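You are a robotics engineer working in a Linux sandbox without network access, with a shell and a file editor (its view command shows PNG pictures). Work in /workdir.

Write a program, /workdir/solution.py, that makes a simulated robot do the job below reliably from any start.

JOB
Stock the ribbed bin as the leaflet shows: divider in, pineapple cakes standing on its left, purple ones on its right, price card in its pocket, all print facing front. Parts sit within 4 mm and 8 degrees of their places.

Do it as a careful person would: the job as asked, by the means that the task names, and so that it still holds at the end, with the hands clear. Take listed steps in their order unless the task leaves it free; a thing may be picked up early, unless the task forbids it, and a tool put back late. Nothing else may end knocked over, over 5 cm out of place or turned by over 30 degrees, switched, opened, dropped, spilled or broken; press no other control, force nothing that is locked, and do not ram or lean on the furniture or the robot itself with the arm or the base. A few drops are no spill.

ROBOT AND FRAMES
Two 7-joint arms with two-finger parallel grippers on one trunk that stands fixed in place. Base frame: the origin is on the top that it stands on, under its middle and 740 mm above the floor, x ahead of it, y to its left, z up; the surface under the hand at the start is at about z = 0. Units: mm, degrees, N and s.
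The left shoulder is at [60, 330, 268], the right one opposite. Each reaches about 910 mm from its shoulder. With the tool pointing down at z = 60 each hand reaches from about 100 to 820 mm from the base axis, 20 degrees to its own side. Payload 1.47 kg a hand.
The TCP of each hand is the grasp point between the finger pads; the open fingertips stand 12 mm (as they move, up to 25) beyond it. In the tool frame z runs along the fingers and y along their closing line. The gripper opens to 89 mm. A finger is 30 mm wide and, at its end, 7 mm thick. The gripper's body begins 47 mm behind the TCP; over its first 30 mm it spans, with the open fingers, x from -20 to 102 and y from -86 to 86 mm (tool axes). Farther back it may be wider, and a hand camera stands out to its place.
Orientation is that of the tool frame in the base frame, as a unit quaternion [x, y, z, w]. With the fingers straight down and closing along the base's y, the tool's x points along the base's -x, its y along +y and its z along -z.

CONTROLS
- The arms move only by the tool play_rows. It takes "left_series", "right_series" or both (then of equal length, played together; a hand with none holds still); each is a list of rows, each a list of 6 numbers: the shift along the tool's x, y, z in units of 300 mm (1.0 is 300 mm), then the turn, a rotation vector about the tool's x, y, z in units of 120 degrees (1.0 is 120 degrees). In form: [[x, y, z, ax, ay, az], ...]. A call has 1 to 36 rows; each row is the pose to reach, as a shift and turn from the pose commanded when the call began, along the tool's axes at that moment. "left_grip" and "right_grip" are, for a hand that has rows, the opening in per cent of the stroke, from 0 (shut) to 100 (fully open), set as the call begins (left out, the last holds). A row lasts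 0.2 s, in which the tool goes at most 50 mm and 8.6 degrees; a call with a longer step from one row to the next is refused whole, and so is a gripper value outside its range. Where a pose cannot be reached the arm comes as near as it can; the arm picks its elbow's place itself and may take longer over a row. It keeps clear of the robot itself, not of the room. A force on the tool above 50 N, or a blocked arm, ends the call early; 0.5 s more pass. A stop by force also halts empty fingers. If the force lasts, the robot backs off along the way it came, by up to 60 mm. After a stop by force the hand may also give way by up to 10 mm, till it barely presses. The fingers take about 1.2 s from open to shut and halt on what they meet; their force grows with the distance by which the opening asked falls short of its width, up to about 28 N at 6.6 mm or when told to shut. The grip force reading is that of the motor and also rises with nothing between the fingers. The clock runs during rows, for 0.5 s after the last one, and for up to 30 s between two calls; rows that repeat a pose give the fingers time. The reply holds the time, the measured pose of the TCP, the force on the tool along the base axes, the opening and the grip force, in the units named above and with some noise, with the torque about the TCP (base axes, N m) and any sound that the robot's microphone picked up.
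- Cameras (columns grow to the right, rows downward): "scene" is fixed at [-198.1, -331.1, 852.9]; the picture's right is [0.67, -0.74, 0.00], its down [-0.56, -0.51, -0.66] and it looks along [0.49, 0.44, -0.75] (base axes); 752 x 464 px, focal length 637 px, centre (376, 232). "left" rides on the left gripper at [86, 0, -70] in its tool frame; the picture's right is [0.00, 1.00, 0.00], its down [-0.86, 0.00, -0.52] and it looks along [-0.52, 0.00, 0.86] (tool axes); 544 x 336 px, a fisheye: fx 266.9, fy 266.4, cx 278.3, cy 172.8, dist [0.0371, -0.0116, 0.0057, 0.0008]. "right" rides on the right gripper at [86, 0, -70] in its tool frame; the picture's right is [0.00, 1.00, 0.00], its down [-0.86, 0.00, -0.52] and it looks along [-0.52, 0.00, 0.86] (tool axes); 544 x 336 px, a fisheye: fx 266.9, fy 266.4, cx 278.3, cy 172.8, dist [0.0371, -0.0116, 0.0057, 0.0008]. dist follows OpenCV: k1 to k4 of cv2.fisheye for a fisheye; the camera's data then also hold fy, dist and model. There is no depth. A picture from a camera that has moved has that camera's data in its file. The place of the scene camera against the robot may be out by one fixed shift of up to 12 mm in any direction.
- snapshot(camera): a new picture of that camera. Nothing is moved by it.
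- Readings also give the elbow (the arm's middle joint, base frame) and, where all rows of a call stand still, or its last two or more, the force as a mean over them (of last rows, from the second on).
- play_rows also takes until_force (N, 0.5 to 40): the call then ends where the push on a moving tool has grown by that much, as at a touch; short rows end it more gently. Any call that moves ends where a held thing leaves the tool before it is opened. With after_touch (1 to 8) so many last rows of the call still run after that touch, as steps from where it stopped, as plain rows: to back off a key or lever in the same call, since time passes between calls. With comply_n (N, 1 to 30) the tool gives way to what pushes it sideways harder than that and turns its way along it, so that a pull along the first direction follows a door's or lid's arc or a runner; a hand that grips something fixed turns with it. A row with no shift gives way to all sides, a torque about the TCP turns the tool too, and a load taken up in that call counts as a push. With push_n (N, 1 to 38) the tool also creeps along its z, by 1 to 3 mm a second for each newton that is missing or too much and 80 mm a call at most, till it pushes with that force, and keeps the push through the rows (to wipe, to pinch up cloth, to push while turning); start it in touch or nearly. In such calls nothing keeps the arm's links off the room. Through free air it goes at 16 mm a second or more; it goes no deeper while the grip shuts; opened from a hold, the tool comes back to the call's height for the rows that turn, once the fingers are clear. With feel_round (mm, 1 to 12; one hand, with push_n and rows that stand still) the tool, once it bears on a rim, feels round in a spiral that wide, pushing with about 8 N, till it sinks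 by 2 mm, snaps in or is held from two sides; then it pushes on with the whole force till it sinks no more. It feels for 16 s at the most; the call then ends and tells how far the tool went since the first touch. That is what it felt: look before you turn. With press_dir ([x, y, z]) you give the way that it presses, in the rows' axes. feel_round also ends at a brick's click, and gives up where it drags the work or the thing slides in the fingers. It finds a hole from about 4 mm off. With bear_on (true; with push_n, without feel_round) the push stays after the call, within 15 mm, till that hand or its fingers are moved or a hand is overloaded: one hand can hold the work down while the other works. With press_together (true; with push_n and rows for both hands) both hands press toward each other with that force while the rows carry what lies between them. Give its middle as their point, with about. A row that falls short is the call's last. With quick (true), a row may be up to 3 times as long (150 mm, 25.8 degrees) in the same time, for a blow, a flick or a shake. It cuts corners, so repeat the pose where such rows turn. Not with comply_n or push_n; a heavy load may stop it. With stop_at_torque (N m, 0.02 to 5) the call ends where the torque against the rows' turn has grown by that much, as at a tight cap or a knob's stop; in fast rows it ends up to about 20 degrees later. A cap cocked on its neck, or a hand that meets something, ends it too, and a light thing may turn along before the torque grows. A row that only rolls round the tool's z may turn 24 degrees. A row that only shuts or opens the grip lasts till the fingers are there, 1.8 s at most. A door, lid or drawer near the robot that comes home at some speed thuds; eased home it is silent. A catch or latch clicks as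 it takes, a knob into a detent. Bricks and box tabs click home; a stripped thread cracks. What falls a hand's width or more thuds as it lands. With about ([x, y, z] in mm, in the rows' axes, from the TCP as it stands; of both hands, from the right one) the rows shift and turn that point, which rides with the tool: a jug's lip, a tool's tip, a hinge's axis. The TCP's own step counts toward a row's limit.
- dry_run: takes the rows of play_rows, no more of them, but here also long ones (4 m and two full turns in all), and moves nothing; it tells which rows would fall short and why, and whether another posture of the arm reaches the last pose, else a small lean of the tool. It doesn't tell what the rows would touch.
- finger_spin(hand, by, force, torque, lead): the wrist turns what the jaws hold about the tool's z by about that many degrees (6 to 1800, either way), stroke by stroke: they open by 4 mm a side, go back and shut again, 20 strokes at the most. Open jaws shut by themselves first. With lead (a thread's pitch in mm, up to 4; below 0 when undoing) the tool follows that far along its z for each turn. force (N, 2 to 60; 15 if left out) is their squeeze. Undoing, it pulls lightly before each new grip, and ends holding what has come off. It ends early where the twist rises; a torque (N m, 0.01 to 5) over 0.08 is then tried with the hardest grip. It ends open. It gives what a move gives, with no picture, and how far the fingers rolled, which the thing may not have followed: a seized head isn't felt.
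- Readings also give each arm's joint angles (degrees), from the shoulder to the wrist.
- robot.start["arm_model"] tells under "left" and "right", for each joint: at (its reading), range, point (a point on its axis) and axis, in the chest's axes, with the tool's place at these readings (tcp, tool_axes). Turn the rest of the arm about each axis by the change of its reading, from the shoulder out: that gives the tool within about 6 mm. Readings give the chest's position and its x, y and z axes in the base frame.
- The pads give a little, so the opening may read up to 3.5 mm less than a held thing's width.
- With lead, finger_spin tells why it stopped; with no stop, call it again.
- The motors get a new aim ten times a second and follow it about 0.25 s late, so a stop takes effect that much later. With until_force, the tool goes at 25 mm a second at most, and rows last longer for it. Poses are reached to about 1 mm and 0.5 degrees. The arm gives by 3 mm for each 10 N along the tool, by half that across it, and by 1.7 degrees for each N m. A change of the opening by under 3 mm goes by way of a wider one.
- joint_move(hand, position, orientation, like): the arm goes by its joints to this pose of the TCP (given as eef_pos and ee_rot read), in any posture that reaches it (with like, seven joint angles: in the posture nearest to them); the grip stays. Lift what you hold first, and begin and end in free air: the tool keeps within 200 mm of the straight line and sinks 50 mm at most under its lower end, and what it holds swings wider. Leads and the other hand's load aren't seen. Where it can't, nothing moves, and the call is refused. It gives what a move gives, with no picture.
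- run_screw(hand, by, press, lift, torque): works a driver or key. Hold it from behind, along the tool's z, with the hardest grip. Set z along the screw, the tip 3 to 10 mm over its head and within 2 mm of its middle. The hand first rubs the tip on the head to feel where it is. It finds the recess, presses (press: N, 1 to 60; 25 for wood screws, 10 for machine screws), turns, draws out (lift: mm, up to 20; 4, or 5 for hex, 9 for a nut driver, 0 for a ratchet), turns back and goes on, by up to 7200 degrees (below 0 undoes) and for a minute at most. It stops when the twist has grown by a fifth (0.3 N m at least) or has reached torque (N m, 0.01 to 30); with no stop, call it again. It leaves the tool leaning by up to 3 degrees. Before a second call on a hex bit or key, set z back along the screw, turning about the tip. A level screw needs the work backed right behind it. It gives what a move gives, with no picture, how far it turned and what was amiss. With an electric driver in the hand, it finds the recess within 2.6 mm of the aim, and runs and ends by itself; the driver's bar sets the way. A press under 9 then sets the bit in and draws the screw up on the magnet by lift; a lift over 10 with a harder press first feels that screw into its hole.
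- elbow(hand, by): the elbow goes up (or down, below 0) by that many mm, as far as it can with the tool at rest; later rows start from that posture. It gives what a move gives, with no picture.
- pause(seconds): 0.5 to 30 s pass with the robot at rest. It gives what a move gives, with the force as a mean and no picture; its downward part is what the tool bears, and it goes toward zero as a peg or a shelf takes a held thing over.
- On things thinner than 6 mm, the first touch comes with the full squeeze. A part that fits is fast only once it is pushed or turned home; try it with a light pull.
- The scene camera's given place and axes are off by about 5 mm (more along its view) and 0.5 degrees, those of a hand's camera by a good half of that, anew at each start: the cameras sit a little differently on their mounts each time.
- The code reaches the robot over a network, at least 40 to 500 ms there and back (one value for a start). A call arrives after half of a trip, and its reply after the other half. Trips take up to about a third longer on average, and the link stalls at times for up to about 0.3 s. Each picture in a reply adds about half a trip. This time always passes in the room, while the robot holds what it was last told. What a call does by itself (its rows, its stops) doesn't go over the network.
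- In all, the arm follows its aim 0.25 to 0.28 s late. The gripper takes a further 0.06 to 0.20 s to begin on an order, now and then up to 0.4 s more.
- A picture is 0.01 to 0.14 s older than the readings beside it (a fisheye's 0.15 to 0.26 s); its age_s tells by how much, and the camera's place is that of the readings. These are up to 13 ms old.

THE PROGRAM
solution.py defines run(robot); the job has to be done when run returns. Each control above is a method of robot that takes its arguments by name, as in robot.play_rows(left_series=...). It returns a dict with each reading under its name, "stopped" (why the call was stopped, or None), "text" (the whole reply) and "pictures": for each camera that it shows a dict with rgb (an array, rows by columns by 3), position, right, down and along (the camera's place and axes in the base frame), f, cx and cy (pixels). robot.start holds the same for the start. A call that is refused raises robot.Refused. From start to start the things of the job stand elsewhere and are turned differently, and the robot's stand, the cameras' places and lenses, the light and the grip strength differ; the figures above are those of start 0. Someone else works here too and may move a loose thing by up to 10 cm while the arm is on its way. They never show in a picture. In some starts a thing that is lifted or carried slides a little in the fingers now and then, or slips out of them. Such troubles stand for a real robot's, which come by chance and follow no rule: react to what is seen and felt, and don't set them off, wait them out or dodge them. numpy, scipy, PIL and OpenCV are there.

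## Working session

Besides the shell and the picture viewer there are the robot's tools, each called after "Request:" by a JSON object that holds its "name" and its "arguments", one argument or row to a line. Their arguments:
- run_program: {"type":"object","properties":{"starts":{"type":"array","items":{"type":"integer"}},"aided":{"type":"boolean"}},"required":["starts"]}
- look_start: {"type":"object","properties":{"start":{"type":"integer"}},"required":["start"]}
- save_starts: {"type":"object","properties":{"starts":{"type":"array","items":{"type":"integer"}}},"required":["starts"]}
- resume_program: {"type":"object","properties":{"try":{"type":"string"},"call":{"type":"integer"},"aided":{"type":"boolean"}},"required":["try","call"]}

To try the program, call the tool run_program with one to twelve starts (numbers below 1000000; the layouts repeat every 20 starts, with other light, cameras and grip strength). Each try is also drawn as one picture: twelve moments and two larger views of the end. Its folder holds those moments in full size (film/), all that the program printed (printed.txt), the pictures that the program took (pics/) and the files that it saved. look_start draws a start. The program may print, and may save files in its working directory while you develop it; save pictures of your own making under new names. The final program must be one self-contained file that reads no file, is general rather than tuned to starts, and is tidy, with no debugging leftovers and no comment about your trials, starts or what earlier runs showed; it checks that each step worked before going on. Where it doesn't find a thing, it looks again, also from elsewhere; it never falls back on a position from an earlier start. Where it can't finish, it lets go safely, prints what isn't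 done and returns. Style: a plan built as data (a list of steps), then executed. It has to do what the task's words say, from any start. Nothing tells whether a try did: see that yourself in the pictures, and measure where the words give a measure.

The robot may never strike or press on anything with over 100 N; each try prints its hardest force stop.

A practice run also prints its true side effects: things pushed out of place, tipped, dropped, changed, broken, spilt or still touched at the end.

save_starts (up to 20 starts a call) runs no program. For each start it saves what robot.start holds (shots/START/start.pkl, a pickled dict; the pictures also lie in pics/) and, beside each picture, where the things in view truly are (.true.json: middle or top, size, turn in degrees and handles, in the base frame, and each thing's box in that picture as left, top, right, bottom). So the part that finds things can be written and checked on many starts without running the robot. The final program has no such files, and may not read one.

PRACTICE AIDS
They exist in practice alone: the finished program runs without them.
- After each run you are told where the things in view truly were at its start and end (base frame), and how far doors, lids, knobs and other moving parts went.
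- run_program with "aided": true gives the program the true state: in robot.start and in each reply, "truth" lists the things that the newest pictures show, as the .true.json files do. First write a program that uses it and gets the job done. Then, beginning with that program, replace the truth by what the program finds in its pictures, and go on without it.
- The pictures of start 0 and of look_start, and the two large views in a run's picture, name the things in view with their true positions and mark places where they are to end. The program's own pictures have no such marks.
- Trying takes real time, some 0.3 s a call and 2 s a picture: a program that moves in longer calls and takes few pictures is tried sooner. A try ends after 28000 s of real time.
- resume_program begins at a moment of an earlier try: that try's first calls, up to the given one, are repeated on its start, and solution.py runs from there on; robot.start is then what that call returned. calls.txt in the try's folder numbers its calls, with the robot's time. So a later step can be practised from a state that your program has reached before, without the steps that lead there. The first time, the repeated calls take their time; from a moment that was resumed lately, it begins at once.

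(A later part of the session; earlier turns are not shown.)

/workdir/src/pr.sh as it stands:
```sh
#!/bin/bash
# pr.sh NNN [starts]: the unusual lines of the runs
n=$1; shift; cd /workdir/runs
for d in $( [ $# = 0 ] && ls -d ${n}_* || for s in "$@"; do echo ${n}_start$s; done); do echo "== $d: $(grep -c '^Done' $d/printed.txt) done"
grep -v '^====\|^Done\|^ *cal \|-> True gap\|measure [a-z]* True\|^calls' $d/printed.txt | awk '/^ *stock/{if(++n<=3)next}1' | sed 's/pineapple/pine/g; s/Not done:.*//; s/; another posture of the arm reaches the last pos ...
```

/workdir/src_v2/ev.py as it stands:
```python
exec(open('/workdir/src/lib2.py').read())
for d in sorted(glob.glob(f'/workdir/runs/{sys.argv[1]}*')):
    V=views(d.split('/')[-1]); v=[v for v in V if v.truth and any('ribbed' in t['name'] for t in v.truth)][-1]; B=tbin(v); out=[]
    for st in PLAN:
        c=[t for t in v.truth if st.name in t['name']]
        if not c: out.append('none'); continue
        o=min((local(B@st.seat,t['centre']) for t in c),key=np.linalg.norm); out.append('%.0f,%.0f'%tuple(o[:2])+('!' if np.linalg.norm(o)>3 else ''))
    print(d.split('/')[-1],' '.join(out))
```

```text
truly, at the end (base frame, mm): ribbed cake bin middle [316.0, 105.0, 53.0], turned -87.0 degrees; bin divider middle [321.0, 106.0, 48.0], turned -87.0 degrees; sleeved price card middle [186.0, 99.0, 65.0], turned -87.0 degrees; purple yam cake pack middle [285.0, 49.0, 41.0], turned -86.0 degrees; pineapple cake pack middle [279.0, 157.0, 41.0], turned -87.0 degrees; pineapple cake pack middle [323.0, 160.0, 41.0], turned -87.0 degrees; purple yam cake pack middle [239.0, 48.0, 41.0], turned -87.0 degrees; pineapple cake pack middle [235.0, 156.0, 41.0], turned -87.0 degrees; purple yam cake pack middle [416.0, 57.0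, 41.0], turned -87.0 degrees; pineapple cake pack middle [411.0, 164.0, 41.0], turned -87.0 degrees; purple yam cake pack middle [373.0, 55.0, 41.0], turned -87.0 degrees; pineapple cake pack middle [367.0, 164.0, 41.0], turned -87.0 degrees; purple yam cake pack middle [329.0, 53.0, 41.0], turned -87.0 degrees; brown cake tray middle [335.0, 360.0, 23.0], turned -90.0 degrees; blue cake tray middle [335.0, -180.0, 23.0], turned -90.0 degrees
 pineapple cake in slot 1 from the front
    pick purple [246.7, -145.7, 45.0, -179.8] right 90 0 -> True gap 29.8 t=248
Done: purple cake in slot 5 from the front
    pick purple [334.7, -145.7, 45.0, 0.2] right -90 0 -> True gap 30.1 t=278
Done: purple cake in slot 4 from the front
    pick purple [422.4, -145.6, 45.0, 0.2] right -90 0 -> True gap 30.0 t=305
Done: purple cake in slot 3 from the front
    pick purple [247.1, 325.7, 45.0, 0.2] left 90 0 -> True gap 29.9 t=336
Done: purple cake in slot 2 from the front
    pick purple [378.9, 325.9, 45.0, 0.2] left 90 0 -> True gap 30.1 t=363
Done: purple cake in slot 1 from the front
    pick card [335.4, -243.5, 37.0, -89.8] right -90 0 -> True gap 1.5 t=395
    stock bin [324.8, 105.9, 0.0, 3.4]: pu(88,-54.0|2.0) pi(88,54.0|1.8) pu(44,-54.0|1.7) pi(44,54.0|2.3) pu(0,-54.0|2.5) ca(-139,0.0|1.8) pi(-88,54.0|2.2) pu(-88,-54.0|1.7) pi(0,54.0|3.4) pi(-44,54.0|1.9) pu(-44,-54.0|1.5) di(-4,0.0|0.0)
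Done: price card in its pocket
calls 283
============================================================================================================================================================================================================================================================================================================================================================================================================================================================================================================================================================================================================================================================================================================================================================================================================================================================================================================================================================================================================================================================================================================================================================================================================================================================================================================================================================================================================================================================================================================================================================

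start 513: the program ran to its end; ended at 656 s after 352 calls; force stops 0; side effects: none; picture: runs/023_start513/film.png
truly, at the start (base frame, mm): ribbed cake bin middle [359.0, -42.0, 53.0], turned -86.0 degrees; bin divider middle [382.0, 318.0, 52.0], turned -92.0 degrees; sleeved price card middle [385.0, -345.0, 37.0], turned -180.0 degrees; purple yam cake pack middle [290.0, 220.0, 45.0], turned -92.0 degrees; pineapple cake pack middle [334.0, 218.0, 45.0], turned -92.0 degrees; pineapple cake pack middle [378.0, 217.0, 45.0], turned 88.0 degrees; purple yam cake pack middle [422.0, 215.0, 45.0], turned -92.0 degrees; pineapple cake pack middle [466.0, 213.0, 45.0], turned -92.0 degrees; purple yam cake pack middle [297.0, -245.0, 45.0], turned 90.0 degrees; pineapple cake pack middle [341.0, -245.0, 45.0], turned -90.0 degrees; purple yam cake pack middle [385.0, -245.0, 45.0], turned -90.0 degrees; pineapple cake pack middle [429.0, -245.0, 45.0], turned -90.0 degrees; purple yam cake pack middle [473.0, -245.0, 45.0], turned -90.0 degrees; brown cake tray middle [380.0, 252.0, 23.0], turned -92.0 degrees; blue cake tray middle [385.0, -280.0, 23.0], turned -90.0 degrees; cake display leaflet middle [626.0, -10.0, 133.0], turned -90.0 degrees
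truly, at the end (base frame, mm): ribbed cake bin middle [360.0, -42.0, 53.0], turned -86.0 degrees; bin divider middle [364.0, -42.0, 48.0], turned -86.0 degrees; sleeved price card middle [402.0, -344.0, 37.0], turned 180.0 degrees; purple yam cake pack middle [289.0, 220.0, 45.0], turned -92.0 degrees; pineapple cake pack middle [365.0, 13.0, 41.0], turned -86.0 degrees; pineapple cake pack middle [409.0, 14.0, 41.0], turned -86.0 degrees; purple yam cake pack middle [423.0, 215.0, 45.0], turned -92.0 degrees; pineapple cake pack middle [453.0, 18.0, 41.0], turned -86.0 degrees; purple yam cake pack middle [315.0, -245.0, 45.0], turned 90.0 degrees; pineapple cake pack middle [321.0, 9.0, 41.0], turned -86.0 degrees; purple yam cake pack middle [401.0, -245.0, 45.0], turned -90.0 degrees; pineapple cake pack middle [446.0, -251.0, 45.0], turned -90.0 degrees; purple yam cake pack middle [489.0, -245.0, 45.0], turned -90.0 degrees; blue cake tray middle [402.0, -280.0, 23.0], turned -90.0 degrees; brown cake tray middle [380.0, 252.0, 23.0], turned -92.0 degrees
] tilt 7 gap 56 -> gap 56.5 t=600
    LOST SIGHT of blue tray
    LOST SIGHT of blue tray
    LOST SIGHT of blue tray
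    LOST SIGHT of blue tray
    sight 4 views [445, -245, 75] n[0.99, -0.04, -0.15] top[-0.16, -0.21, -0.96] score 1088
    choices rooms [3.5, 7.3, 7.3, 3.8, 3.8, 4.7] at[-3, 8, -29] z[0.26, -0.25, 0.93] y[-0.97, -0.07, 0.25] x[-0.0, 0.97, 0.26]
   #338 get.<genexpr>.g.take.approach.can_reach right hand would fall short: row 1, 2, 3 (row 1: joint 2, 7 at its end (1 is at the shoulder); short by 2.0 mm and 20.0 degrees; another posture of the arm reaches the last pose)
    take right [446.8, -246.7, 105.1, 86.9] tilt 7 gap 56 -> gap 56.5 t=650
Stopped: the fallen pineapple cake cannot be stood up. Not done: pineapple cake in slot 1 from the front; purple cake in slot 5 from the front; purple cake in slot 4 from the front; purple cake in slot 3 from the front; purple cake in slot 2 from the front; purple cake in slot 1 from the front; price card in its pocket
calls 353
============================================================================================================================================================================================================================================================================================================================================================================================================================================================================================================================================================================================================================================================================================================================================================================================================================================================================================================================================================================================================================================================================================================================================================================================================================================================================================================================================================================================================================================================================================================================================================

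start 514: the program ran to its end; ended at 471 s after 297 calls; force stops 0; side effects: none; picture: runs/023_start514/film.png
truly, at the start (base frame, mm): ribbed cake bin middle [258.0, 164.0, 53.0], turned -95.0 degrees; bin divider middle [285.0, 476.0, 52.0], turned -90.0 degrees; sleeved price card middle [285.0, -195.0, 37.0], turned -180.0 degrees; purple yam cake pack middle [197.0, 375.0, 45.0], turned -90.0 degrees; pineapple cake pack middle [241.0, 375.0, 45.0], turned -90.0 degrees; pineapple cake pack middle [285.0, 375.0, 45.0], turned 90.0 degrees; purple yam cake pack middle [329.0, 375.0, 45.0], turned -90.0 degrees; pineapple cake pack middle [373.0, 375.0, 45.0], turned -90.0 degrees; purple yam cake pack middle [197.0, -95.0, 45.0], turned 90.0 degrees; pineapple cake pack middle [241.0, -95.0, 45.0], turned -90.0 degrees; purple yam cake pack middle [285.0, -95.0, 45.0], turned -90.0 degrees; pineapple cake pack middle [329.0, -95.0, 45.0], turned -90.0 degrees; purple yam cake pack middle [373.0, -95.0, 45.0], turned -90.0 degrees; cake display leaflet middle [530.0, 118.0, 133.0], turned -89.0 degrees; brown cake tray middle [285.0, 410.0, 23.0], turned -90.0 degrees; blue cake tray middle [285.0, -130.0, 23.0], turned -90.0 degrees
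truly, at the end (base frame, mm): ribbed cake bin middle [259.0, 164.0, 53.0], turned -95.0 degrees; bin divider middle [265.0, 164.0, 48.0], turned -95.0 degrees; sleeved price card middle [129.0, 175.0, 65.0], turned -95.0 degrees; purple yam cake pack middle [221.0, 113.0, 41.0], turned -95.0 degrees; pineapple cake pack middle [230.0, 221.0, 41.0], turned -95.0 degrees; pineapple cake pack middle [274.0, 217.0, 41.0], turned -95.0 degrees; purple yam cake pack middle [175.0, 117.0, 41.0], turned -95.0 degrees; pineapple cake pack middle [185.0, 224.0, 41.0], turned -95.0 degrees; purple yam cake pack middle [352.0, 101.0, 41.0], turned -95.0 degrees; pineapple cake pack middle [317.0, 215.0, 41.0], turned -95.0 degrees; purple yam cake pack middle [265.0, 110.0, 41.0], turned -95.0 degrees; pineapple cake pack middle [360.0, 210.0, 41.0], turned -94.0 degrees; purple yam cake pack middle [308.0, 106.0, 41.0], turned -95.0 degrees; brown cake tray middle [285.0, 410.0, 23.0], turned -90.0 degrees; blue cake tray middle [285.0, -130.0, 23.0], turned -90.0 degrees
cake in slot 3 from the front
   #226 g.pick.can_reach left hand would fall short: row 1 (row 1: joint 2, 4 at its end (1 is at the shoulder); short by 119.0 mm and 2.0 degrees; another posture of the arm reaches the last pose)
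    pick purple [196.2, 375.0, 45.0, -0.2] left 90 30 -> True gap 29.9 t=366
    measure purple True [-44.0, -51.2, 41.0, 0.0]
    measure purple True [-44.0, -51.2, 41.0, 0.0]
    pick purple [219.0, 116.1, 41.0, -5.1] left 90 0 -> True gap 30.0 t=395
Done: purple cake in slot 2 from the front
    pick purple [328.3, 375.3, 45.0, -0.2] left 90 0 -> True gap 30.1 t=413
Done: purple cake in slot 1 from the front
    pick card [284.6, -195.2, 37.0, -90.3] left 90 0 -> True gap 1.4 t=442
    stock bin [267.3, 163.6, 0.0, -5.1]: pu(88,-54.0|1.6) pi(44,55.5|1.6) pu(0,-54.0|2.6) pi(88,54.0|1.7) pu(44,-54.0|1.6) ca(-139,0.0|1.5) pi(-88,54.0|2.1) pu(-88,-54.0|2.0) pi(0,54.0|2.5) pi(-44,54.0|2.2) pu(-44,-54.0|2.2) di(-4,0.0|0.0)
Done: price card in its pocket
calls 298
============================================================================================================================================================================================================================================================================================================================================================================================================================================================================================================================================================================================================================================================================================================================================================================================================================================================================================================================================================================================================================================================================================================================================================================================================================================================================================================================================================================================================================================================================================================================================================

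start 515: the program ran to its end; ended at 533 s after 324 calls; force stops 0; side effects: none; picture: runs/023_start515/film.png
truly, at the start (base frame, mm): ribbed cake bin middle [279.0, 190.0, 53.0], turned -102.0 degrees; bin divider middle [335.0, 526.0, 52.0], turned -90.0 degrees; sleeved price card middle [335.0, -145.0, 37.0], turned -180.0 degrees; purple yam cake pack middle [247.0, 425.0, 45.0], turned -90.0 degrees; pineapple cake pack middle [291.0, 425.0, 45.0], turned -90.0 degrees; pineapple cake pack middle [335.0, 425.0, 45.0], turned 90.0 degrees; purple yam cake pack middle [379.0, 425.0, 45.0], turned -90.0 degrees; pineapple cake pack middle [423.0, 425.0, 45.0], turned -90.0 degrees; purple yam cake pack middle [247.0, -45.0, 45.0], turned 90.0 degrees; pineapple cake pack middle [291.0, -45.0, 45.0], turned -90.0 degrees; purple yam cake pack middle [335.0, -45.0, 45.0], turned -90.0 degrees; pineapple cake pack middle [379.0, -45.0, 45.0], turned -90.0 degrees; purple yam cake pack middle [423.0, -45.0, 45.0], turned -90.0 degrees; brown cake tray middle [335.0, 460.0, 23.0], turned -90.0 degrees; cake display leaflet middle [576.0, 190.0, 133.0], turned -90.0 degrees; blue cake tray middle [335.0, -80.0, 23.0], turned -90.0 degrees
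truly, at the end (base frame, mm): ribbed cake bin middle [280.0, 190.0, 53.0], turned -102.0 degrees; bin divider middle [285.0, 189.0, 48.0], turned -102.0 degrees; sleeved price card middle [152.0, 217.0, 65.0], turned -102.0 degrees; purple yam cake pack middle [278.0, 135.0, 41.0], turned -102.0 degrees; pineapple cake pack middle [301.0, 242.0, 41.0], turned -102.0 degrees; pineapple cake pack middle [258.0, 250.0, 41.0], turned -102.0 degrees; purple yam cake pack middle [235.0, 144.0, 41.0], turned -102.0 degrees; pineapple cake pack middle [214.0, 258.0, 41.0], turned -102.0 degrees; purple yam cake pack middle [364.0, 116.0, 41.0], turned -102.0 degrees; pineapple cake pack middle [387.0, 223.0, 41.0], turned -102.0 degrees; purple yam cake pack middle [321.0, 126.0, 41.0], turned -102.0 degrees; pineapple cake pack middle [344.0, 232.0, 41.0], turned -102.0 degrees; purple yam cake pack middle [190.0, 154.0, 41.0], turned -102.0 degrees; brown cake tray middle [335.0, 460.0, 23.0], turned -90.0 degrees
e purple True [-88.0, 37.5, 45.0, -180.0]
    pick purple [247.0, -42.8, 45.0, 179.8] left -90 0 -> True gap 30.1 t=332
Done: purple cake in slot 5 from the front
    pick purple [335.4, -45.8, 45.0, 0.1] right -90 0 -> True gap 29.8 t=368
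Done: purple cake in slot 4 from the front
    pick purple [247.0, 424.4, 45.0, -0.1] left 90 0 -> True gap 30.4 t=402
Done: purple cake in slot 3 from the front
    pick purple [378.7, 424.7, 45.0, -0.0] left 90 0 -> True gap 30.2 t=431
Done: purple cake in slot 2 from the front
    pick purple [422.7, -46.3, 45.0, -0.1] left 90 0 -> True gap 29.9 t=460
Done: purple cake in slot 1 from the front
    pick card [334.7, -145.4, 37.0, -90.1] left -90 15 -> True gap 1.8 t=490
    stock bin [288.1, 188.1, 0.0, -12.2]: pi(88,54.0|0.9) pu(44,-54.0|3.0) pi(44,54.0|1.4) pu(-88,-54.0|2.7) ca(-139,0.0|2.7) pi(-88,54.0|2.0) pu(-44,-54.0|2.0) pi(-44,54.0|2.5) pi(0,56.0|1.9) pu(0,-54.0|2.5) di(-4,0.0|0.0) pu(88,-54.0|1.6)
Done: price card in its pocket
calls 325
============================================================================================================================================================================================================================================================================================================================================================================================================================================================================================================================================================================================================================================================================================================================================================================================================================================================================================================================================================================================================================================================================================================================================================================================================================================================================================================================================================================================================================================================================================================================================================

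start 516: the program ran to its end; ended at 505 s after 313 calls; force stops 0; side effects: none; picture: runs/023_start516/film.png
truly, at the start (base frame, mm): ribbed cake bin middle [359.0, 145.0, 53.0], turned -95.0 degrees; bin divider middle [383.0, 486.0, 52.0], turned -92.0 degrees; sleeved price card middle [385.0, -195.0, 37.0], turned -180.0 degrees; purple yam cake pack middle [292.0, 389.0, 45.0], turned -92.0 degrees; pineapple cake pack middle [336.0, 387.0, 45.0], turned -92.0 degrees; pineapple cake pack middle [380.0, 386.0, 45.0], turned 88.0 degrees; purple yam cake pack middle [424.0, 384.0, 45.0], turned -92.0 degrees; pineapple cake pack middle [468.0, 382.0, 45.0], turned -92.0 degrees; purple yam cake pack middle [297.0, -95.0, 45.0], turned 90.0 degrees; pineapple cake pack middle [341.0, -95.0, 45.0], turned -90.0 degrees; purple yam cake pack middle [385.0, -95.0, 45.0], turned -90.0 degrees; pineapple cake pack middle [429.0, -95.0, 45.0], turned -90.0 degrees; purple yam cake pack middle [473.0, -95.0, 45.0], turned -90.0 degrees; brown cake tray middle [381.0, 421.0, 23.0], turned -92.0 degrees; blue cake tray middle [385.0, -130.0, 23.0], turned -90.0 degrees; cake display leaflet middle [626.0, 140.0, 133.0], turned -90.0 degrees
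truly, at the end (base frame, mm): ribbed cake bin middle [359.0, 145.0, 53.0], turned -95.0 degrees; bin divider middle [365.0, 145.0, 48.0], turned -95.0 degrees; sleeved price card middle [228.0, 156.0, 65.0], turned -95.0 degrees; purple yam cake pack middle [321.0, 95.0, 41.0], turned -95.0 degrees; pineapple cake pack middle [285.0, 206.0, 41.0], turned -95.0 degrees; pineapple cake pack middle [330.0, 202.0, 41.0], turned -95.0 degrees; purple yam cake pack middle [276.0, 97.0, 41.0], turned -95.0 degrees; pineapple cake pack middle [373.0, 198.0, 41.0], turned -95.0 degrees; purple yam cake pack middle [409.0, 88.0, 41.0], turned -95.0 degrees; pineapple cake pack middle [417.0, 194.0, 41.0], turned -95.0 degrees; purple yam cake pack middle [364.0, 90.0, 41.0], turned -95.0 degrees; pineapple cake pack middle [461.0, 192.0, 41.0], turned -95.0 degrees; purple yam cake pack middle [452.0, 85.0, 41.0], turned -95.0 degrees; brown cake tray middle [381.0, 421.0, 23.0], turned -92.0 degrees; blue cake tray middle [385.0, -130.0, 23.0], turned -90.0 degrees
purple [472.6, -95.7, 45.0, 0.0] right -90 0 -> True gap 30.0 t=320
    measure purple True [88.0, -52.5, 41.0, 0.0]
Done: purple cake in slot 5 from the front
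    pick purple [297.1, -94.0, 45.0, -179.9] right -90 0 -> True gap 29.8 t=349
Done: purple cake in slot 4 from the front
    pick purple [385.3, -95.1, 45.0, 0.0] right -90 0 -> True gap 30.0 t=380
Done: purple cake in slot 3 from the front
    pick purple [292.1, 389.6, 45.0, -2.0] left 90 0 -> True gap 30.1 t=413
Done: purple cake in slot 2 from the front
    pick purple [424.1, 384.5, 45.0, -1.9] left 90 0 -> True gap 30.0 t=442
Done: purple cake in slot 1 from the front
    pick card [385.5, -194.3, 37.0, -90.0] right -90 0 -> True gap 1.5 t=475
    stock bin [367.6, 144.6, 0.0, -4.5]: pu(44,-54.0|1.6) pi(44,54.0|1.7) pu(0,-54.0|2.4) pi(88,55.5|2.0) pu(88,-52.5|1.3) ca(-139,0.0|1.6) pi(0,54.0|2.4) pu(-88,-54.0|2.6) pi(-88,54.0|2.3) pu(-44,-54.0|2.2) di(-4,0.0|0.0) pi(-44,54.0|2.7)
Done: price card in its pocket
calls 314
============================================================================================================================================================================================================================================================================================================================================================================================================================================================================================================================================================================================================================================================================================================================================================================================================================================================================================================================================================================================================================================================================================================================================================================================================================================================================================================================================================================================================================================================================================================================================================

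start 517: the program ran to its end; ended at 474 s after 289 calls; force stops 0; side effects: none; picture: runs/023_start517/film.png
truly, at the start (base frame, mm): ribbed cake bin middle [363.0, 202.0, 53.0], turned -99.0 degrees; bin divider middle [385.0, 526.0, 52.0], turned -90.0 degrees; sleeved price card middle [385.0, -145.0, 37.0], turned -180.0 degrees; purple yam cake pack middle [297.0, 425.0, 45.0], turned -90.0 degrees; pineapple cake pack middle [341.0, 425.0, 45.0], turned -90.0 degrees; pineapple cake pack middle [385.0, 425.0, 45.0], turned 90.0 degrees; purple yam cake pack middle [429.0, 425.0, 45.0], turned -90.0 degrees; pineapple cake pack middle [473.0, 425.0, 45.0], turned -90.0 degrees; purple yam cake pack middle [297.0, -45.0, 45.0], turned 90.0 degrees; pineapple cake pack middle [341.0, -45.0, 45.0], turned -90.0 degrees; purple yam cake pack middle [385.0, -45.0, 45.0], turned -90.0 degrees; pineapple cake pack middle [429.0, -45.0, 45.0], turned -90.0 degrees; purple yam cake pack middle [473.0, -45.0, 45.0], turned -90.0 degrees; cake display leaflet middle [632.0, 169.0, 133.0], turned -91.0 degrees; brown cake tray middle [385.0, 460.0, 23.0], turned -90.0 degrees; blue cake tray middle [385.0, -80.0, 23.0], turned -90.0 degrees
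truly, at the end (base frame, mm): ribbed cake bin middle [364.0, 202.0, 53.0], turned -99.0 degrees; bin divider middle [369.0, 201.0, 48.0], turned -99.0 degrees; sleeved price card middle [234.0, 222.0, 65.0], turned -99.0 degrees; purple yam cake pack middle [321.0, 154.0, 41.0], turned -99.0 degrees; pineapple cake pack middle [382.0, 254.0, 41.0], turned -99.0 degrees; pineapple cake pack middle [293.0, 269.0, 41.0], turned -99.0 degrees; purple yam cake pack middle [277.0, 161.0, 41.0], turned -99.0 degrees; pineapple cake pack middle [338.0, 261.0, 41.0], turned -99.0 degrees; purple yam cake pack middle [408.0, 140.0, 41.0], turned -99.0 degrees; pineapple cake pack middle [469.0, 240.0, 41.0], turned -99.0 degrees; purple yam cake pack middle [452.0, 134.0, 41.0], turned -99.0 degrees; pineapple cake pack middle [425.0, 246.0, 41.0], turned -99.0 degrees; purple yam cake pack middle [365.0, 147.0, 41.0], turned -99.0 degrees; brown cake tray middle [385.0, 460.0, 23.0], turned -90.0 degrees
 pineapple cake in slot 1 from the front
    pick purple [383.9, -45.7, 45.0, -0.2] right -90 0 -> True gap 29.8 t=274
Done: purple cake in slot 5 from the front
    pick purple [297.0, -44.8, 45.0, 180.0] left -90 0 -> True gap 30.3 t=307
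Done: purple cake in slot 4 from the front
    pick purple [472.1, -45.8, 45.0, -0.1] right -90 0 -> True gap 29.7 t=342
Done: purple cake in slot 3 from the front
    pick purple [296.9, 425.4, 45.0, 0.1] left 90 0 -> True gap 30.0 t=379
Done: purple cake in slot 2 from the front
    pick purple [429.2, 425.1, 45.0, 0.1] left 90 0 -> True gap 30.2 t=409
Done: purple cake in slot 1 from the front
    pick card [384.4, -144.6, 37.0, -90.1] right -90 15 -> True gap 1.5 t=443
    stock bin [371.2, 200.2, 0.0, -9.0]: pu(44,-54.0|1.6) pi(88,54.0|1.7) pu(88,-54.0|1.9) pi(44,54.0|2.2) pu(0,-54.0|2.4) ca(-139,0.0|1.7) pi(-44,54.0|2.4) pu(-88,-54.0|2.2) pi(-88,54.0|2.9) pi(0,54.0|2.7) pu(-44,-54.0|1.7) di(-4,0.0|0.0)
Done: price card in its pocket
calls 290
============================================================================================================================================================================================================================================================================================================================================================================================================================================================================================================================================================================================================================================================================================================================================================================================================================================================================================================================================================================================================================================================================================================================================================================================================================================================================================================================================================================================================================================================================================================================================================

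start 518: the program ran to its end; ended at 466 s after 295 calls; force stops 0; side effects: none; picture: runs/023_start518/film.png
truly, at the start (base frame, mm): ribbed cake bin middle [338.0, 152.0, 53.0], turned 108.0 degrees; bin divider middle [382.0, 486.0, 52.0], turned -92.0 degrees; sleeved price card middle [385.0, -195.0, 37.0], turned -180.0 degrees; purple yam cake pack middle [291.0, 389.0, 45.0], turned -92.0 degrees; pineapple cake pack middle [335.0, 387.0, 45.0], turned -92.0 degrees; pineapple cake pack middle [379.0, 386.0, 45.0], turned 88.0 degrees; purple yam cake pack middle [423.0, 384.0, 45.0], turned -92.0 degrees; pineapple cake pack middle [467.0, 382.0, 45.0], turned -92.0 degrees; purple yam cake pack middle [297.0, -95.0, 45.0], turned 90.0 degrees; pineapple cake pack middle [341.0, -95.0, 45.0], turned -90.0 degrees; purple yam cake pack middle [385.0, -95.0, 45.0], turned -90.0 degrees; pineapple cake pack middle [429.0, -95.0, 45.0], turned -90.0 degrees; purple yam cake pack middle [473.0, -95.0, 45.0], turned -90.0 degrees; cake display leaflet middle [626.0, 140.0, 133.0], turned -90.0 degrees; blue cake tray middle [385.0, -130.0, 23.0], turned -90.0 degrees; brown cake tray middle [380.0, 421.0, 23.0], turned -92.0 degrees
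truly, at the end (base frame, mm): ribbed cake bin middle [337.0, 151.0, 53.0], turned 108.0 degrees; bin divider middle [332.0, 149.0, 48.0], turned -72.0 degrees; sleeved price card middle [462.0, 190.0, 65.0], turned 108.0 degrees; purple yam cake pack middle [311.0, 198.0, 41.0], turned 108.0 degrees; pineapple cake pack middle [303.0, 81.0, 41.0], turned 108.0 degrees; pineapple cake pack middle [344.0, 95.0, 41.0], turned 108.0 degrees; purple yam cake pack middle [228.0, 172.0, 41.0], turned 108.0 degrees; pineapple cake pack middle [387.0, 107.0, 41.0], turned 108.0 degrees; purple yam cake pack middle [271.0, 186.0, 41.0], turned 108.0 degrees; pineapple cake pack middle [430.0, 121.0, 41.0], turned 108.0 degrees; purple yam cake pack middle [396.0, 224.0, 41.0], turned 107.0 degrees; pineapple cake pack middle [260.0, 69.0, 41.0], turned 108.0 degrees; purple yam cake pack middle [353.0, 211.0, 41.0], turned 108.0 degrees; brown cake tray middle [380.0, 421.0, 23.0], turned -92.0 degrees; blue cake tray middle [385.0, -130.0, 23.0], turned -90.0 degrees
nd would fall short: row 1 (row 1: the arm would meet the robot's body; short by 178.0 mm and 83.0 degrees; another posture of the arm reaches the last pose)
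    pick purple [472.6, -95.5, 45.0, -0.2] right 90 0 -> True gap 30.1 t=372
Done: purple cake in slot 2 from the front
   #256 g.pick.can_reach right hand would fall short: row 1 (row 1: the arm would meet the robot's body; short by 178.0 mm and 86.0 degrees; another posture of the arm reaches the last pose)
    pick purple [384.6, -95.4, 45.0, -0.1] right 90 0 -> True gap 30.0 t=404
    measure purple True [-88.0, -52.0, 41.0, 0.0]
Done: purple cake in slot 1 from the front
    pick card [384.4, -195.3, 37.0, -90.2] right -90 0 -> True gap 1.9 t=434
    stock bin [328.6, 146.2, 0.0, -162.5]: pu(44,-54.0|1.8) pi(-88,56.2|1.9) pu(-88,-52.0|2.0) pi(88,54.0|1.4) pu(-44,-54.0|1.8) ca(-139,0.0|1.6) pi(-44,56.2|1.9) pu(88,-54.0|1.8) pi(0,54.0|2.6) pi(44,55.5|1.3) pu(0,-54.0|2.2) di(-4,0.0|0.0)
Done: price card in its pocket
calls 296
============================================================================================================================================================================================================================================================================================================================================================================================================================================================================================================================================================================================================================================================================================================================================================================================================================================================================================================================================================================================================================================================================================================================================================================================================================================================================================================================================================================================================================================================================================================================================================

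start 519: the program ran to its end; ended at 487 s after 312 calls; force stops 0; side effects: none; picture: runs/023_start519/film.png
truly, at the start (base frame, mm): ribbed cake bin middle [300.0, 2.0, 53.0], turned -75.0 degrees; bin divider middle [332.0, 357.0, 52.0], turned -90.0 degrees; sleeved price card middle [335.0, -345.0, 37.0], turned -180.0 degrees; purple yam cake pack middle [244.0, 256.0, 45.0], turned -90.0 degrees; pineapple cake pack middle [288.0, 256.0, 45.0], turned -90.0 degrees; pineapple cake pack middle [332.0, 256.0, 45.0], turned 90.0 degrees; purple yam cake pack middle [376.0, 255.0, 45.0], turned -90.0 degrees; pineapple cake pack middle [420.0, 255.0, 45.0], turned -90.0 degrees; purple yam cake pack middle [247.0, -245.0, 45.0], turned 90.0 degrees; pineapple cake pack middle [291.0, -245.0, 45.0], turned -90.0 degrees; purple yam cake pack middle [335.0, -245.0, 45.0], turned -90.0 degrees; pineapple cake pack middle [379.0, -245.0, 45.0], turned -90.0 degrees; purple yam cake pack middle [423.0, -245.0, 45.0], turned -90.0 degrees; brown cake tray middle [332.0, 291.0, 23.0], turned -90.0 degrees; cake display leaflet middle [576.0, -10.0, 133.0], turned -90.0 degrees; blue cake tray middle [335.0, -280.0, 23.0], turned -90.0 degrees
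truly, at the end (base frame, mm): ribbed cake bin middle [300.0, 2.0, 53.0], turned -75.0 degrees; bin divider middle [305.0, 3.0, 48.0], turned -76.0 degrees; sleeved price card middle [174.0, -32.0, 65.0], turned -76.0 degrees; purple yam cake pack middle [408.0, -26.0, 41.0], turned -76.0 degrees; pineapple cake pack middle [338.0, 67.0, 41.0], turned -75.0 degrees; pineapple cake pack middle [296.0, 56.0, 41.0], turned -75.0 degrees; purple yam cake pack middle [366.0, -38.0, 41.0], turned -75.0 degrees; pineapple cake pack middle [381.0, 78.0, 41.0], turned -75.0 degrees; purple yam cake pack middle [280.0, -59.0, 41.0], turned -75.0 degrees; pineapple cake pack middle [253.0, 46.0, 41.0], turned -75.0 degrees; purple yam cake pack middle [323.0, -48.0, 41.0], turned -75.0 degrees; pineapple cake pack middle [210.0, 34.0, 41.0], turned -75.0 degrees; purple yam cake pack middle [236.0, -70.0, 41.0], turned -76.0 degrees; blue cake tray middle [335.0, -280.0, 23.0], turned -90.0 degrees; brown cake tray middle [332.0, 291.0, 23.0], turned -90.0 degrees
.0, -0.4] left 90 0 -> True gap 29.9 t=338
Done: purple cake in slot 4 from the front
    pick purple [334.9, -245.4, 45.0, -0.2] right -90 0 -> True gap 30.0 t=372
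Done: purple cake in slot 3 from the front
   #255 g.pick.can_reach right hand would fall short: row 1 (row 1: the arm would meet the robot's body; short by 94.0 mm and 71.0 degrees; another posture of the arm reaches the last pose)
    pick purple [246.9, -244.2, 45.0, 179.8] right -90 0 -> True gap 30.2 t=401
Done: purple cake in slot 2 from the front
    pick purple [423.0, -245.4, 45.0, -0.2] right -90 0 -> True gap 29.8 t=430
Done: purple cake in slot 1 from the front
    pick card [335.4, -344.7, 37.0, -90.3] right -90 0 -> True gap 1.5 t=458
    stock bin [308.4, 4.1, 0.0, 14.2]: pu(-44,-54.0|2.4) pi(-44,54.0|2.0) pu(0,-54.0|2.4) pu(-88,-54.0|2.5) ca(-139,0.0|2.6) pi(88,54.0|1.5) pu(44,-54.0|1.4) pi(0,54.0|3.3) pi(44,54.0|1.6) pu(88,-54.0|1.3) di(-4,0.0|0.0) pi(-88,54.0|2.4)
Done: price card in its pocket
calls 313
============================================================================================================================================================================================================================================================================================================================================================================================================================================================================================================================================================================================================================================================================================================================================================================================================================================================================================================================================================================================================================================================================================================================================================================================================================================================================================================================================================================================================================================================================================================================================================
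```

```bash
cd /workdir/src; W=190 ./pr.sh 023 513 | head -70; python ev.py 023; cat lib3.py t30.py calls.py
```

```text
== 023_start513: 5 done
 #152 place.rise.move t=246 at [430.1, -245.5, 165.6] STOP stopped in row 7 (right hand): the held thing left the tool; the comma []
 The pine slipped out of the fingers.
 sight 4 views [429, -243, 61] n[0.98, -0.04, -0.19] top[-0.19, -0.13, -0.97] score 1121
 choices rooms [3.0, 3.0, 2.4, 2.4, 3.0, 2.4] at[0, 11, -40] z[0.0, -0.26, 0.97] y[-1.0, -0.0, -0.0] x[-0.0, 0.97, 0.26]
 #166 get.<genexpr>.g.take.approach.can_reach right: row 1, 2, 3 (row 1: joint 2, 7 at its end; short by 3.0 mm and 20.0 degrees +ap)
 #173 get.<genexpr>.g.take.move t=288 at [435.6, -248.5, 110.6] STOP stopped in row 4 (right hand): the held thing left the tool; the comma []
 take right [436.2, -248.4, 101.3, 87.9] tilt 13 gap 38 -> gap 38.0 t=295
 sight 4 views [426, -245, 47] n[-1.0, 0.0, -0.05] top[-0.05, 0.01, 1.0] score 1152
 choices rooms [-0.4, -0.4, -0.4, -0.4, -2.5, -2.5] at[-3, 0, 41] z[0.26, -0.0, -0.97] y[0.97, 0.0, 0.26] x[-0.0, 1.0, -0.0]
 #190 get.<genexpr>.g.take.approach.can_reach right: row 1, 2, 3 (row 1: joint 2, 7 at its end; short by 1.0 mm and 17.0 degrees +ap)
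 #197 get.<genexpr>.g.take.move t=345 at [430.1, -244.8, 106.5] STOP stopped in row 5 (right hand): the held thing left the tool; the comma []
 take right [426.9, -244.7, 87.6, 89.7] tilt 12 gap 38 -> gap 38.1 t=351
 sight 4 views [432, -244, 56] n[0.97, 0.0, -0.23] top[-0.23, 0.05, -0.97] score 1286
 choices rooms [0.5, 0.5, 0.5, 0.5, -0.2, -0.2] at[-8, 0, -37] z[0.71, 0.0, 0.71] y[-0.71, -0.0, 0.71] x[-0.0, 1.0, 0.0]
 slide right [432.3, -243.9, 108.8, -90.4] -> [412.9, -331.7, 108.8, 179.6] tilt 0
 sight 4 views [431, -251, 55] n[0.99, 0.02, -0.15] top[-0.15, 0.05, -0.99] score 1026
 sight 4 views [432, -250, 57] n[0.98, 0.01, -0.21] top[-0.21, 0.06, -0.98] score 1291
 choices rooms [1.7, 1.7, 1.7, 0.5, 0.5, 0.5] at[-6, 0, -39] z[0.5, 0.0, 0.87] y[0.87, -0.0, -0.5] x[-0.0, -1.0, 0.0]
 #253 get.<genexpr>.g.take.move t=460 at [435.0, -253.1, 106.6] STOP stopped in row 4 (right hand): the held thing left the tool; the comma []
 take right [434.8, -252.9, 96.9, -91.1] tilt 18 gap 56 -> gap 56.4 t=467
 LOST SIGHT of blue tray
 LOST SIGHT of blue tray
 LOST SIGHT of blue tray
 LOST SIGHT of blue tray
 sight 4 views [440, -250, 62] n[0.99, 0.03, -0.17] top[-0.17, 0.09, -0.98] score 1258
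 choices rooms [5.4, 5.2, 5.2, 5.4, 5.2, 1.8] at[-6, 0, -39] z[0.5, 0.0, 0.87] y[-0.87, -0.0, 0.5] x[-0.0, 1.0, -0.0]
 #270 get.<genexpr>.g.take.approach.can_reach right: row 1, 2, 3 (row 1: joint 7 at its end; short by 3.0 mm and 25.0 degrees +ap)
 #277 get.<genexpr>.g.take.move t=511 at [440.6, -253.9, 109.9] STOP stopped in row 4 (right hand): the held thing left the tool; the comma []
 take right [440.8, -253.8, 101.3, 88.8] tilt 21 gap 56 -> gap 55.8 t=517
 LOST SIGHT of blue tray
 LOST SIGHT of blue tray
 LOST SIGHT of blue tray
 LOST SIGHT of blue tray
 sight 4 views [444, -247, 78] n[1.0, -0.01, -0.05] top[-0.05, -0.12, -0.99] score 1101
 choices rooms [6.7, 6.7, 10.7, 10.7, 10.0, 10.0] at[-3, 0, -30] z[0.26, 0.0, 0.97] y[-0.97, -0.0, 0.26] x[-0.0, 1.0, -0.0]
 slide right [443.5, -247.5, 133.5, -90.5] -> [446.3, -292.4, 133.5, -90.5] tilt 0
 LOST SIGHT of blue tray
 LOST SIGHT of blue tray
 LOST SIGHT of blue tray
 LOST SIGHT of blue tray
 sight 4 views [446, -254, 67] n[0.98, 0.04, -0.21] top[-0.22, 0.14, -0.97] score 880
 choices rooms [4.9, 4.9, 5.0, 5.0, 3.6, 3.6] at[-3, -11, -39] z[0.26, 0.25, 0.93] y[0.97, -0.07, -0.25] x[-0.0, -0.97, 0.26]
 take right [451.6, -249.7, 107.2, -86.0] tilt 7 gap 56 -> gap 56.5 t=600
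 LOST SIGHT of blue tray
 LOST SIGHT of blue tray
 LOST SIGHT of blue tray
 LOST SIGHT of blue tray
 sight 4 views [445, -245, 75] n[0.99, -0.04, -0.15] top[-0.16, -0.21, -0.96] score 1088
 choices rooms [3.5, 7.3, 7.3, 3.8, 3.8, 4.7] at[-3, 8, -29] z[0.26, -0.25, 0.93] y[-0.97, -0.07, 0.25] x[-0.0, 0.97, 0.26]
 #338 get.<genexpr>.g.take.approach.can_reach right: row 1, 2, 3 (row 1: joint 2, 7 at its end; short by 2.0 mm and 20.0 degrees +ap)
 take right [446.8, -246.7, 105.1, 86.9] tilt 7 gap 56 -> gap 56.5 t=650
 Stopped: the fallen pine cake cannot be stood up. 
023_start510 1,1 1,-0 1,1 1,0 1,1 -1,2 0,1 0,-1 1,0 1,0 -2,1 -1,1
023_start511 1,-1 1,0 0,1 -0,-0 1,1 -1,1 0,2 2,0 2,0 2,0 0,0 -1,-0
023_start512 1,-1 1,-0 2,2 1,1 1,-0 1,1 1,1 2,1 2,1 2,-0 -0,1 1,1
023_start513 -0,1 0,-1 0,-2 0,1 0,-0 44,-0! 18,-158! -26,-151! 18,-151! -24,-145! 20,-145! 152,-304!
023_start514 1,-1 0,1 1,2 2,0 2,0 1,-1 2,-1 1,0 2,1 2,-0 -0,-0 0,-0
023_start515 0,-1 1,1 1,0 1,1 2,0 1,-1 1,-1 1,-0 1,-0 1,-0 -1,0 -0,-0
023_start516 1,-1 1,2 1,-0 1,0 2,0 0,0 1,2 2,2 1,-0 2,1 1,-1 -1,-0
023_start517 -0,-1 1,-0 1,-1 1,0 1,0 -1,1 1,1 1,-0 1,-0 1,-0 -0,-0 -1,-1
023_start518 0,-1 2,0 1,2 2,1 2,3! 0,3! 1,0 -1,0 2,1 2,2 1,3 -0,2
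023_start519 -0,-1 1,-2 1,-1 2,-1 1,1 1,0 1,-1 1,-2 1,-0 0,0 -1,1 0,-0
exec(open('/workdir/src/lib2.py').read())
class FakeRobot:
    def __init__(s,reply): s.start=reply
def restore(c):
    job=Job(FakeRobot(c['reply'])); H={h.name:h for h in job.holders}
    for n,p in c['holders'].items(): H[n].pose=p
    for n,h,seat,done in c['parts']: H[h].add(n,seat).done=done
    job.arm=next(a for a in job.arms if a.hand==c['arm'])
    return job,Rescue(job,c['name']),[View(p,Lens(t,m,True)) for p,t,m in c['views']]
def cases(run): return pickle.load(open((glob.glob(f'/workdir/src/cases/{run}*.pkl')+glob.glob(f'/workdir/runs/{run}*/cases.pkl'))[0],'rb'))
def truth_of(c,job):
    T=[t for t in c['truth'] or [] if c['name'] in t['name']]
    known=[p.pose[:3,3] for p in job.parts if p.name==c['name']]+[np.zeros(3)+999]
    T=[t for t in T if min(np.linalg.norm(k-t['centre']) for k in known)>12]
    return T[0] if T else None
def crop(v,im,P,sc,half=70):
    u=np.int32(v.project(P[None,:3,3])[0]*sc); h=int(half*sc); im=np.pad(im,((h*4,h*4),(h*4,h*4),(0,0))); u=u.clip(-2*h,np.array(im.shape[1::-1])-6*h)+4*h
    return im[u[1]-h:u[1]+h,u[0]-h:u[0]+h]
def _q(P): return '%s n%s top%s' % (P[:3, 3].round().astype(int).tolist(), P[:3, 0].round(2).tolist(), P[:3, 2].round(2).tolist())
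def _g(G): return 'None' if G is None else 'at%s z%s y%s x%s' % (G[:3, 3].round().astype(int).tolist(), *[G[:3, i].round(2).tolist() for i in (2, 1, 0)])
exec(open('/workdir/src/lib3.py').read())
ims=[]
for run,i in [a.split(':') for a in sys.argv[1:]]:
    c=cases(run)[int(i)]; job,res,V=restore(c); s=res.sighting(V,*c['args'][:2]); P,sc=s.find(); t=truth_of(c,job)
    print(run,i,c['call'],_q(P),'score %.0f'%sc,t and (t['centre'],t['yaw'],t['tilt'],t['foot_top_z']))
    ims+=[crop(v,outline(v,P,1.3),P,1.3,100) for v in (V+V)[:4]]
save(grid(ims,8))
exec(open('/workdir/src/lib2.py').read())
L=log(sys.argv[1]); a,b=int(sys.argv[2]),int(sys.argv[3])
for k,(name,tag,kw,r) in list(enumerate(L))[a:b]:
    h=kw.get('hand') or kw.get('camera') or ('left' if 'left_series' in kw else 'right')
    if name=='snapshot': print(k,tag,'snap',h); continue
    if 'refused' in r or name=='dry_run': print(k,tag,name,(r.get('refused') or r['text'])[:100]); continue
    R=Rotation.from_quat(r[h+'_ee_rot']).as_matrix()
    print(k,tag[-28:],h[0],'t%.0f'%r['time'],r[h+'_eef_pos'],'yaw %.0f'%(wrap(heading(R[:,1])-90)),'F',r[h+'_wrist_force'],'gap',r[h+'_finger_gap'],(r['stopped'] or '')[11:75],[l[:70] for l in r['text'].split('\n') if 'sound' in l or 'heard' in l] or '')
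```

```bash
cd /workdir/src; cp ../runs/023_start513/cases.pkl cases/023_start513.pkl 2>/dev/null; python t30.py 023_start513:0 023_start513:1 023_start513:2 023_start513:5; python calls.py 023_start513 145 205
```

```text
023_start513 0 165 [429, -243, 61] n[0.98, -0.04, -0.19] top[-0.19, -0.13, -0.97] score 1121 ([428.0, -245.0, 45.0], -91.0, 93, [7.0, 83.0])
023_start513 1 189 [426, -245, 47] n[-1.0, 0.0, -0.05] top[-0.05, 0.01, 1.0] score 1152 ([428.0, -245.0, 45.0], -90.0, 94, [7.0, 83.0])
023_start513 2 213 [432, -244, 56] n[0.97, 0.0, -0.23] top[-0.23, 0.05, -0.97] score 1286 ([430.0, -244.0, 45.0], -90.0, 84, [7.0, 84.0])
023_start513 5 269 [440, -250, 62] n[0.99, 0.03, -0.17] top[-0.17, 0.09, -0.98] score 1258 ([439.0, -250.0, 45.0], -90.0, 90, [8.0, 82.0])
145 g.pick.look.move r t237 [428.3, -246.0, 185.2] yaw -90 F [-0.8, -0.5, 0.9] gap 33.9  
146 g.pick.look snap right
147 g.pick.can_reach dry_run every row is in reach
148 g.pick.can_reach dry_run every row is in reach
149 g.pick.move r t240 [428.3, -244.9, 115.1] yaw -90 F [-0.5, -0.2, -0.3] gap 33.9  
150 g.pick.move r t242 [428.9, -246.3, 75.6] yaw -90 F [0.8, -0.2, 0.1] gap 33.4  
151 g.pick.grip.move r t244 [428.8, -246.3, 75.7] yaw -90 F [-0.1, -0.1, 1.1] gap 29.9  
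152 place.rise.move r t246 [430.1, -245.5, 165.6] yaw -90 F [-0.8, 0.8, 0.2] gap 0.0 row 7 (right hand): the held thing left the tool; the commanded  
153 recount.rise.move r t247 [429.1, -246.1, 182.7] yaw -90 F [0.9, 0.6, -0.2] gap 0.0  
154 .look_round.look_from.travel r t251 [430.3, -245.2, 184.9] yaw 98 F [-0.4, -0.8, -0.1] gap 0.0  
155 ok_round.look_from.look.move r t254 [430.3, -245.2, 184.7] yaw 98 F [0.8, 0.2, 0.1] gap 88.2  
156 find.look_round.look_from.look snap right
157 .look_round.look_from.travel r t256 [430.1, -245.4, 185.3] yaw -167 F [0.3, 0.4, 0.3] gap 88.2  
158 ok_round.look_from.look.move r t258 [429.9, -245.3, 185.2] yaw -167 F [0.2, -0.4, 0.8] gap 88.2  
159 find.look_round.look_from.look snap right
160 .look_round.look_from.travel r t260 [368.4, -259.9, 184.6] yaw -167 F [-0.5, -0.1, -0.1] gap 88.2  
161 ok_round.look_from.look.move r t261 [368.6, -259.6, 184.6] yaw -167 F [0.6, 0.4, -1.1] gap 88.2  
162 find.look_round.look_from.look snap right
163 .look_round.look_from.travel r t263 [430.2, -245.5, 184.9] yaw -72 F [0.2, -0.2, -0.3] gap 88.2  
164 ok_round.look_from.look.move r t264 [430.3, -245.5, 185.0] yaw -72 F [0.2, 0.9, -0.5] gap 88.2  
165 find.look_round.look_from.look snap right
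166 get.<genexpr>.g.take.approach.can_reach dry_run right hand would fall short: row 1, 2, 3 (row 1: joint 2, 7 at its end (1 is at the shoulder); short
167 expr>.g.take.approach.travel r t275 [444.5, -254.8, 199.9] yaw 88 F [0.1, 0.1, 0.7] gap 88.2  
168 get.<genexpr>.g.take.approach.can_reach dry_run every row is in reach
169 r>.g.take.approach.grip.move r t276 [444.3, -254.8, 199.9] yaw 88 F [0.0, -0.1, -0.4] gap 37.9  
170 get.<genexpr>.g.take.move r t279 [444.1, -254.0, 145.1] yaw 88 F [0.7, 0.8, 0.1] gap 37.9  
171 get.<genexpr>.g.take.move r t285 [436.3, -248.6, 100.7] yaw 88 F [0.0, 0.9, 0.2] gap 37.9  
172 t.<genexpr>.g.take.grip.move r t286 [439.6, -248.4, 106.6] yaw 88 F [0.8, 0.6, 10.7] gap 0.0  
173 get.<genexpr>.g.take.move r t288 [435.6, -248.5, 110.6] yaw 88 F [-0.4, 0.3, 0.2] gap 0.0 row 4 (right hand): the held thing left the tool; the commanded  
174 get.<genexpr>.g.take.move r t290 [435.8, -248.3, 107.2] yaw 88 F [0.7, 0.0, 0.8] gap 0.0 row 5 (right hand): the force on the tool changed by as much as  
175 t.<genexpr>.g.take.grip.move r t291 [435.2, -248.8, 107.2] yaw 88 F [-0.4, -0.4, -0.1] gap 38.0  
176 get.<genexpr>.g.take.move r t292 [440.5, -252.5, 136.1] yaw 88 F [-1.3, -0.2, -0.3] gap 38.0  
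177 t.<genexpr>.g.take.rise.move r t295 [440.6, -252.7, 199.8] yaw 88 F [-0.5, -0.6, -0.2] gap 38.0  
178 .look_round.look_from.travel r t296 [441.1, -252.1, 185.3] yaw 96 F [0.7, -0.1, -0.5] gap 38.0  
179 ok_round.look_from.look.move r t298 [441.4, -252.0, 185.2] yaw 96 F [0.3, 0.4, 0.0] gap 88.0  
180 find.look_round.look_from.look snap right
181 .look_round.look_from.travel r t301 [441.4, -252.5, 184.9] yaw -168 F [0.6, -0.2, 0.0] gap 88.0  
182 ok_round.look_from.look.move r t302 [441.4, -252.4, 185.0] yaw -169 F [0.2, 0.3, -0.2] gap 88.0  
183 find.look_round.look_from.look snap right
184 .look_round.look_from.travel r t304 [379.1, -265.1, 184.9] yaw -168 F [0.2, -0.1, 0.3] gap 88.0  
185 ok_round.look_from.look.move r t305 [379.2, -265.0, 184.9] yaw -169 F [0.4, 1.0, -0.4] gap 88.0  
186 find.look_round.look_from.look snap right
187 .look_round.look_from.travel r t307 [442.0, -252.6, 184.9] yaw -73 F [-0.2, 1.0, 0.4] gap 88.0  
188 ok_round.look_from.look.move r t308 [441.6, -252.4, 184.9] yaw -73 F [-0.9, -0.1, -0.2] gap 88.0  
189 find.look_round.look_from.look snap right
190 get.<genexpr>.g.take.approach.can_reach dry_run right hand would fall short: row 1, 2, 3 (row 1: joint 2, 7 at its end (1 is at the shoulder); short
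191 expr>.g.take.approach.travel r t332 [436.8, -244.8, 199.5] yaw 90 F [-0.4, -0.2, 0.6] gap 88.0  
192 get.<genexpr>.g.take.approach.can_reach dry_run every row is in reach
193 r>.g.take.approach.grip.move r t333 [436.8, -244.8, 200.4] yaw 90 F [0.5, -0.5, -0.2] gap 38.4  
194 get.<genexpr>.g.take.move r t337 [436.0, -244.5, 131.5] yaw 90 F [0.6, -0.1, 0.0] gap 38.4  
195 get.<genexpr>.g.take.move r t342 [427.2, -244.8, 87.7] yaw 90 F [0.0, -0.1, 0.1] gap 38.4  
196 t.<genexpr>.g.take.grip.move r t343 [429.7, -244.6, 89.9] yaw 90 F [2.5, 0.6, 2.4] gap 29.5  
197 get.<genexpr>.g.take.move r t345 [430.1, -244.8, 106.5] yaw 90 F [-0.9, 0.6, 2.1] gap 0.2 row 5 (right hand): the held thing left the tool; the commanded  
198 get.<genexpr>.g.take.move r t346 [430.6, -244.5, 106.6] yaw 90 F [1.2, -0.2, 1.5] gap 0.2 row 3 (right hand): the force on the tool changed by as much as  
199 t.<genexpr>.g.take.grip.move r t348 [430.2, -244.6, 106.2] yaw 90 F [0.2, 0.6, 0.5] gap 38.1  
200 get.<genexpr>.g.take.move r t349 [436.5, -245.1, 135.5] yaw 90 F [-0.4, -0.2, 0.3] gap 38.1  
201 t.<genexpr>.g.take.rise.move r t351 [436.6, -244.7, 199.9] yaw 90 F [-0.3, 0.1, -0.6] gap 38.1  
202 .look_round.look_from.travel r t352 [436.9, -244.6, 185.0] yaw 98 F [0.9, -0.2, 0.7] gap 38.1  
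203 ok_round.look_from.look.move r t354 [436.8, -244.5, 184.8] yaw 98 F [-0.8, -0.4, -0.1] gap 88.6  
204 find.look_round.look_from.look snap right
```

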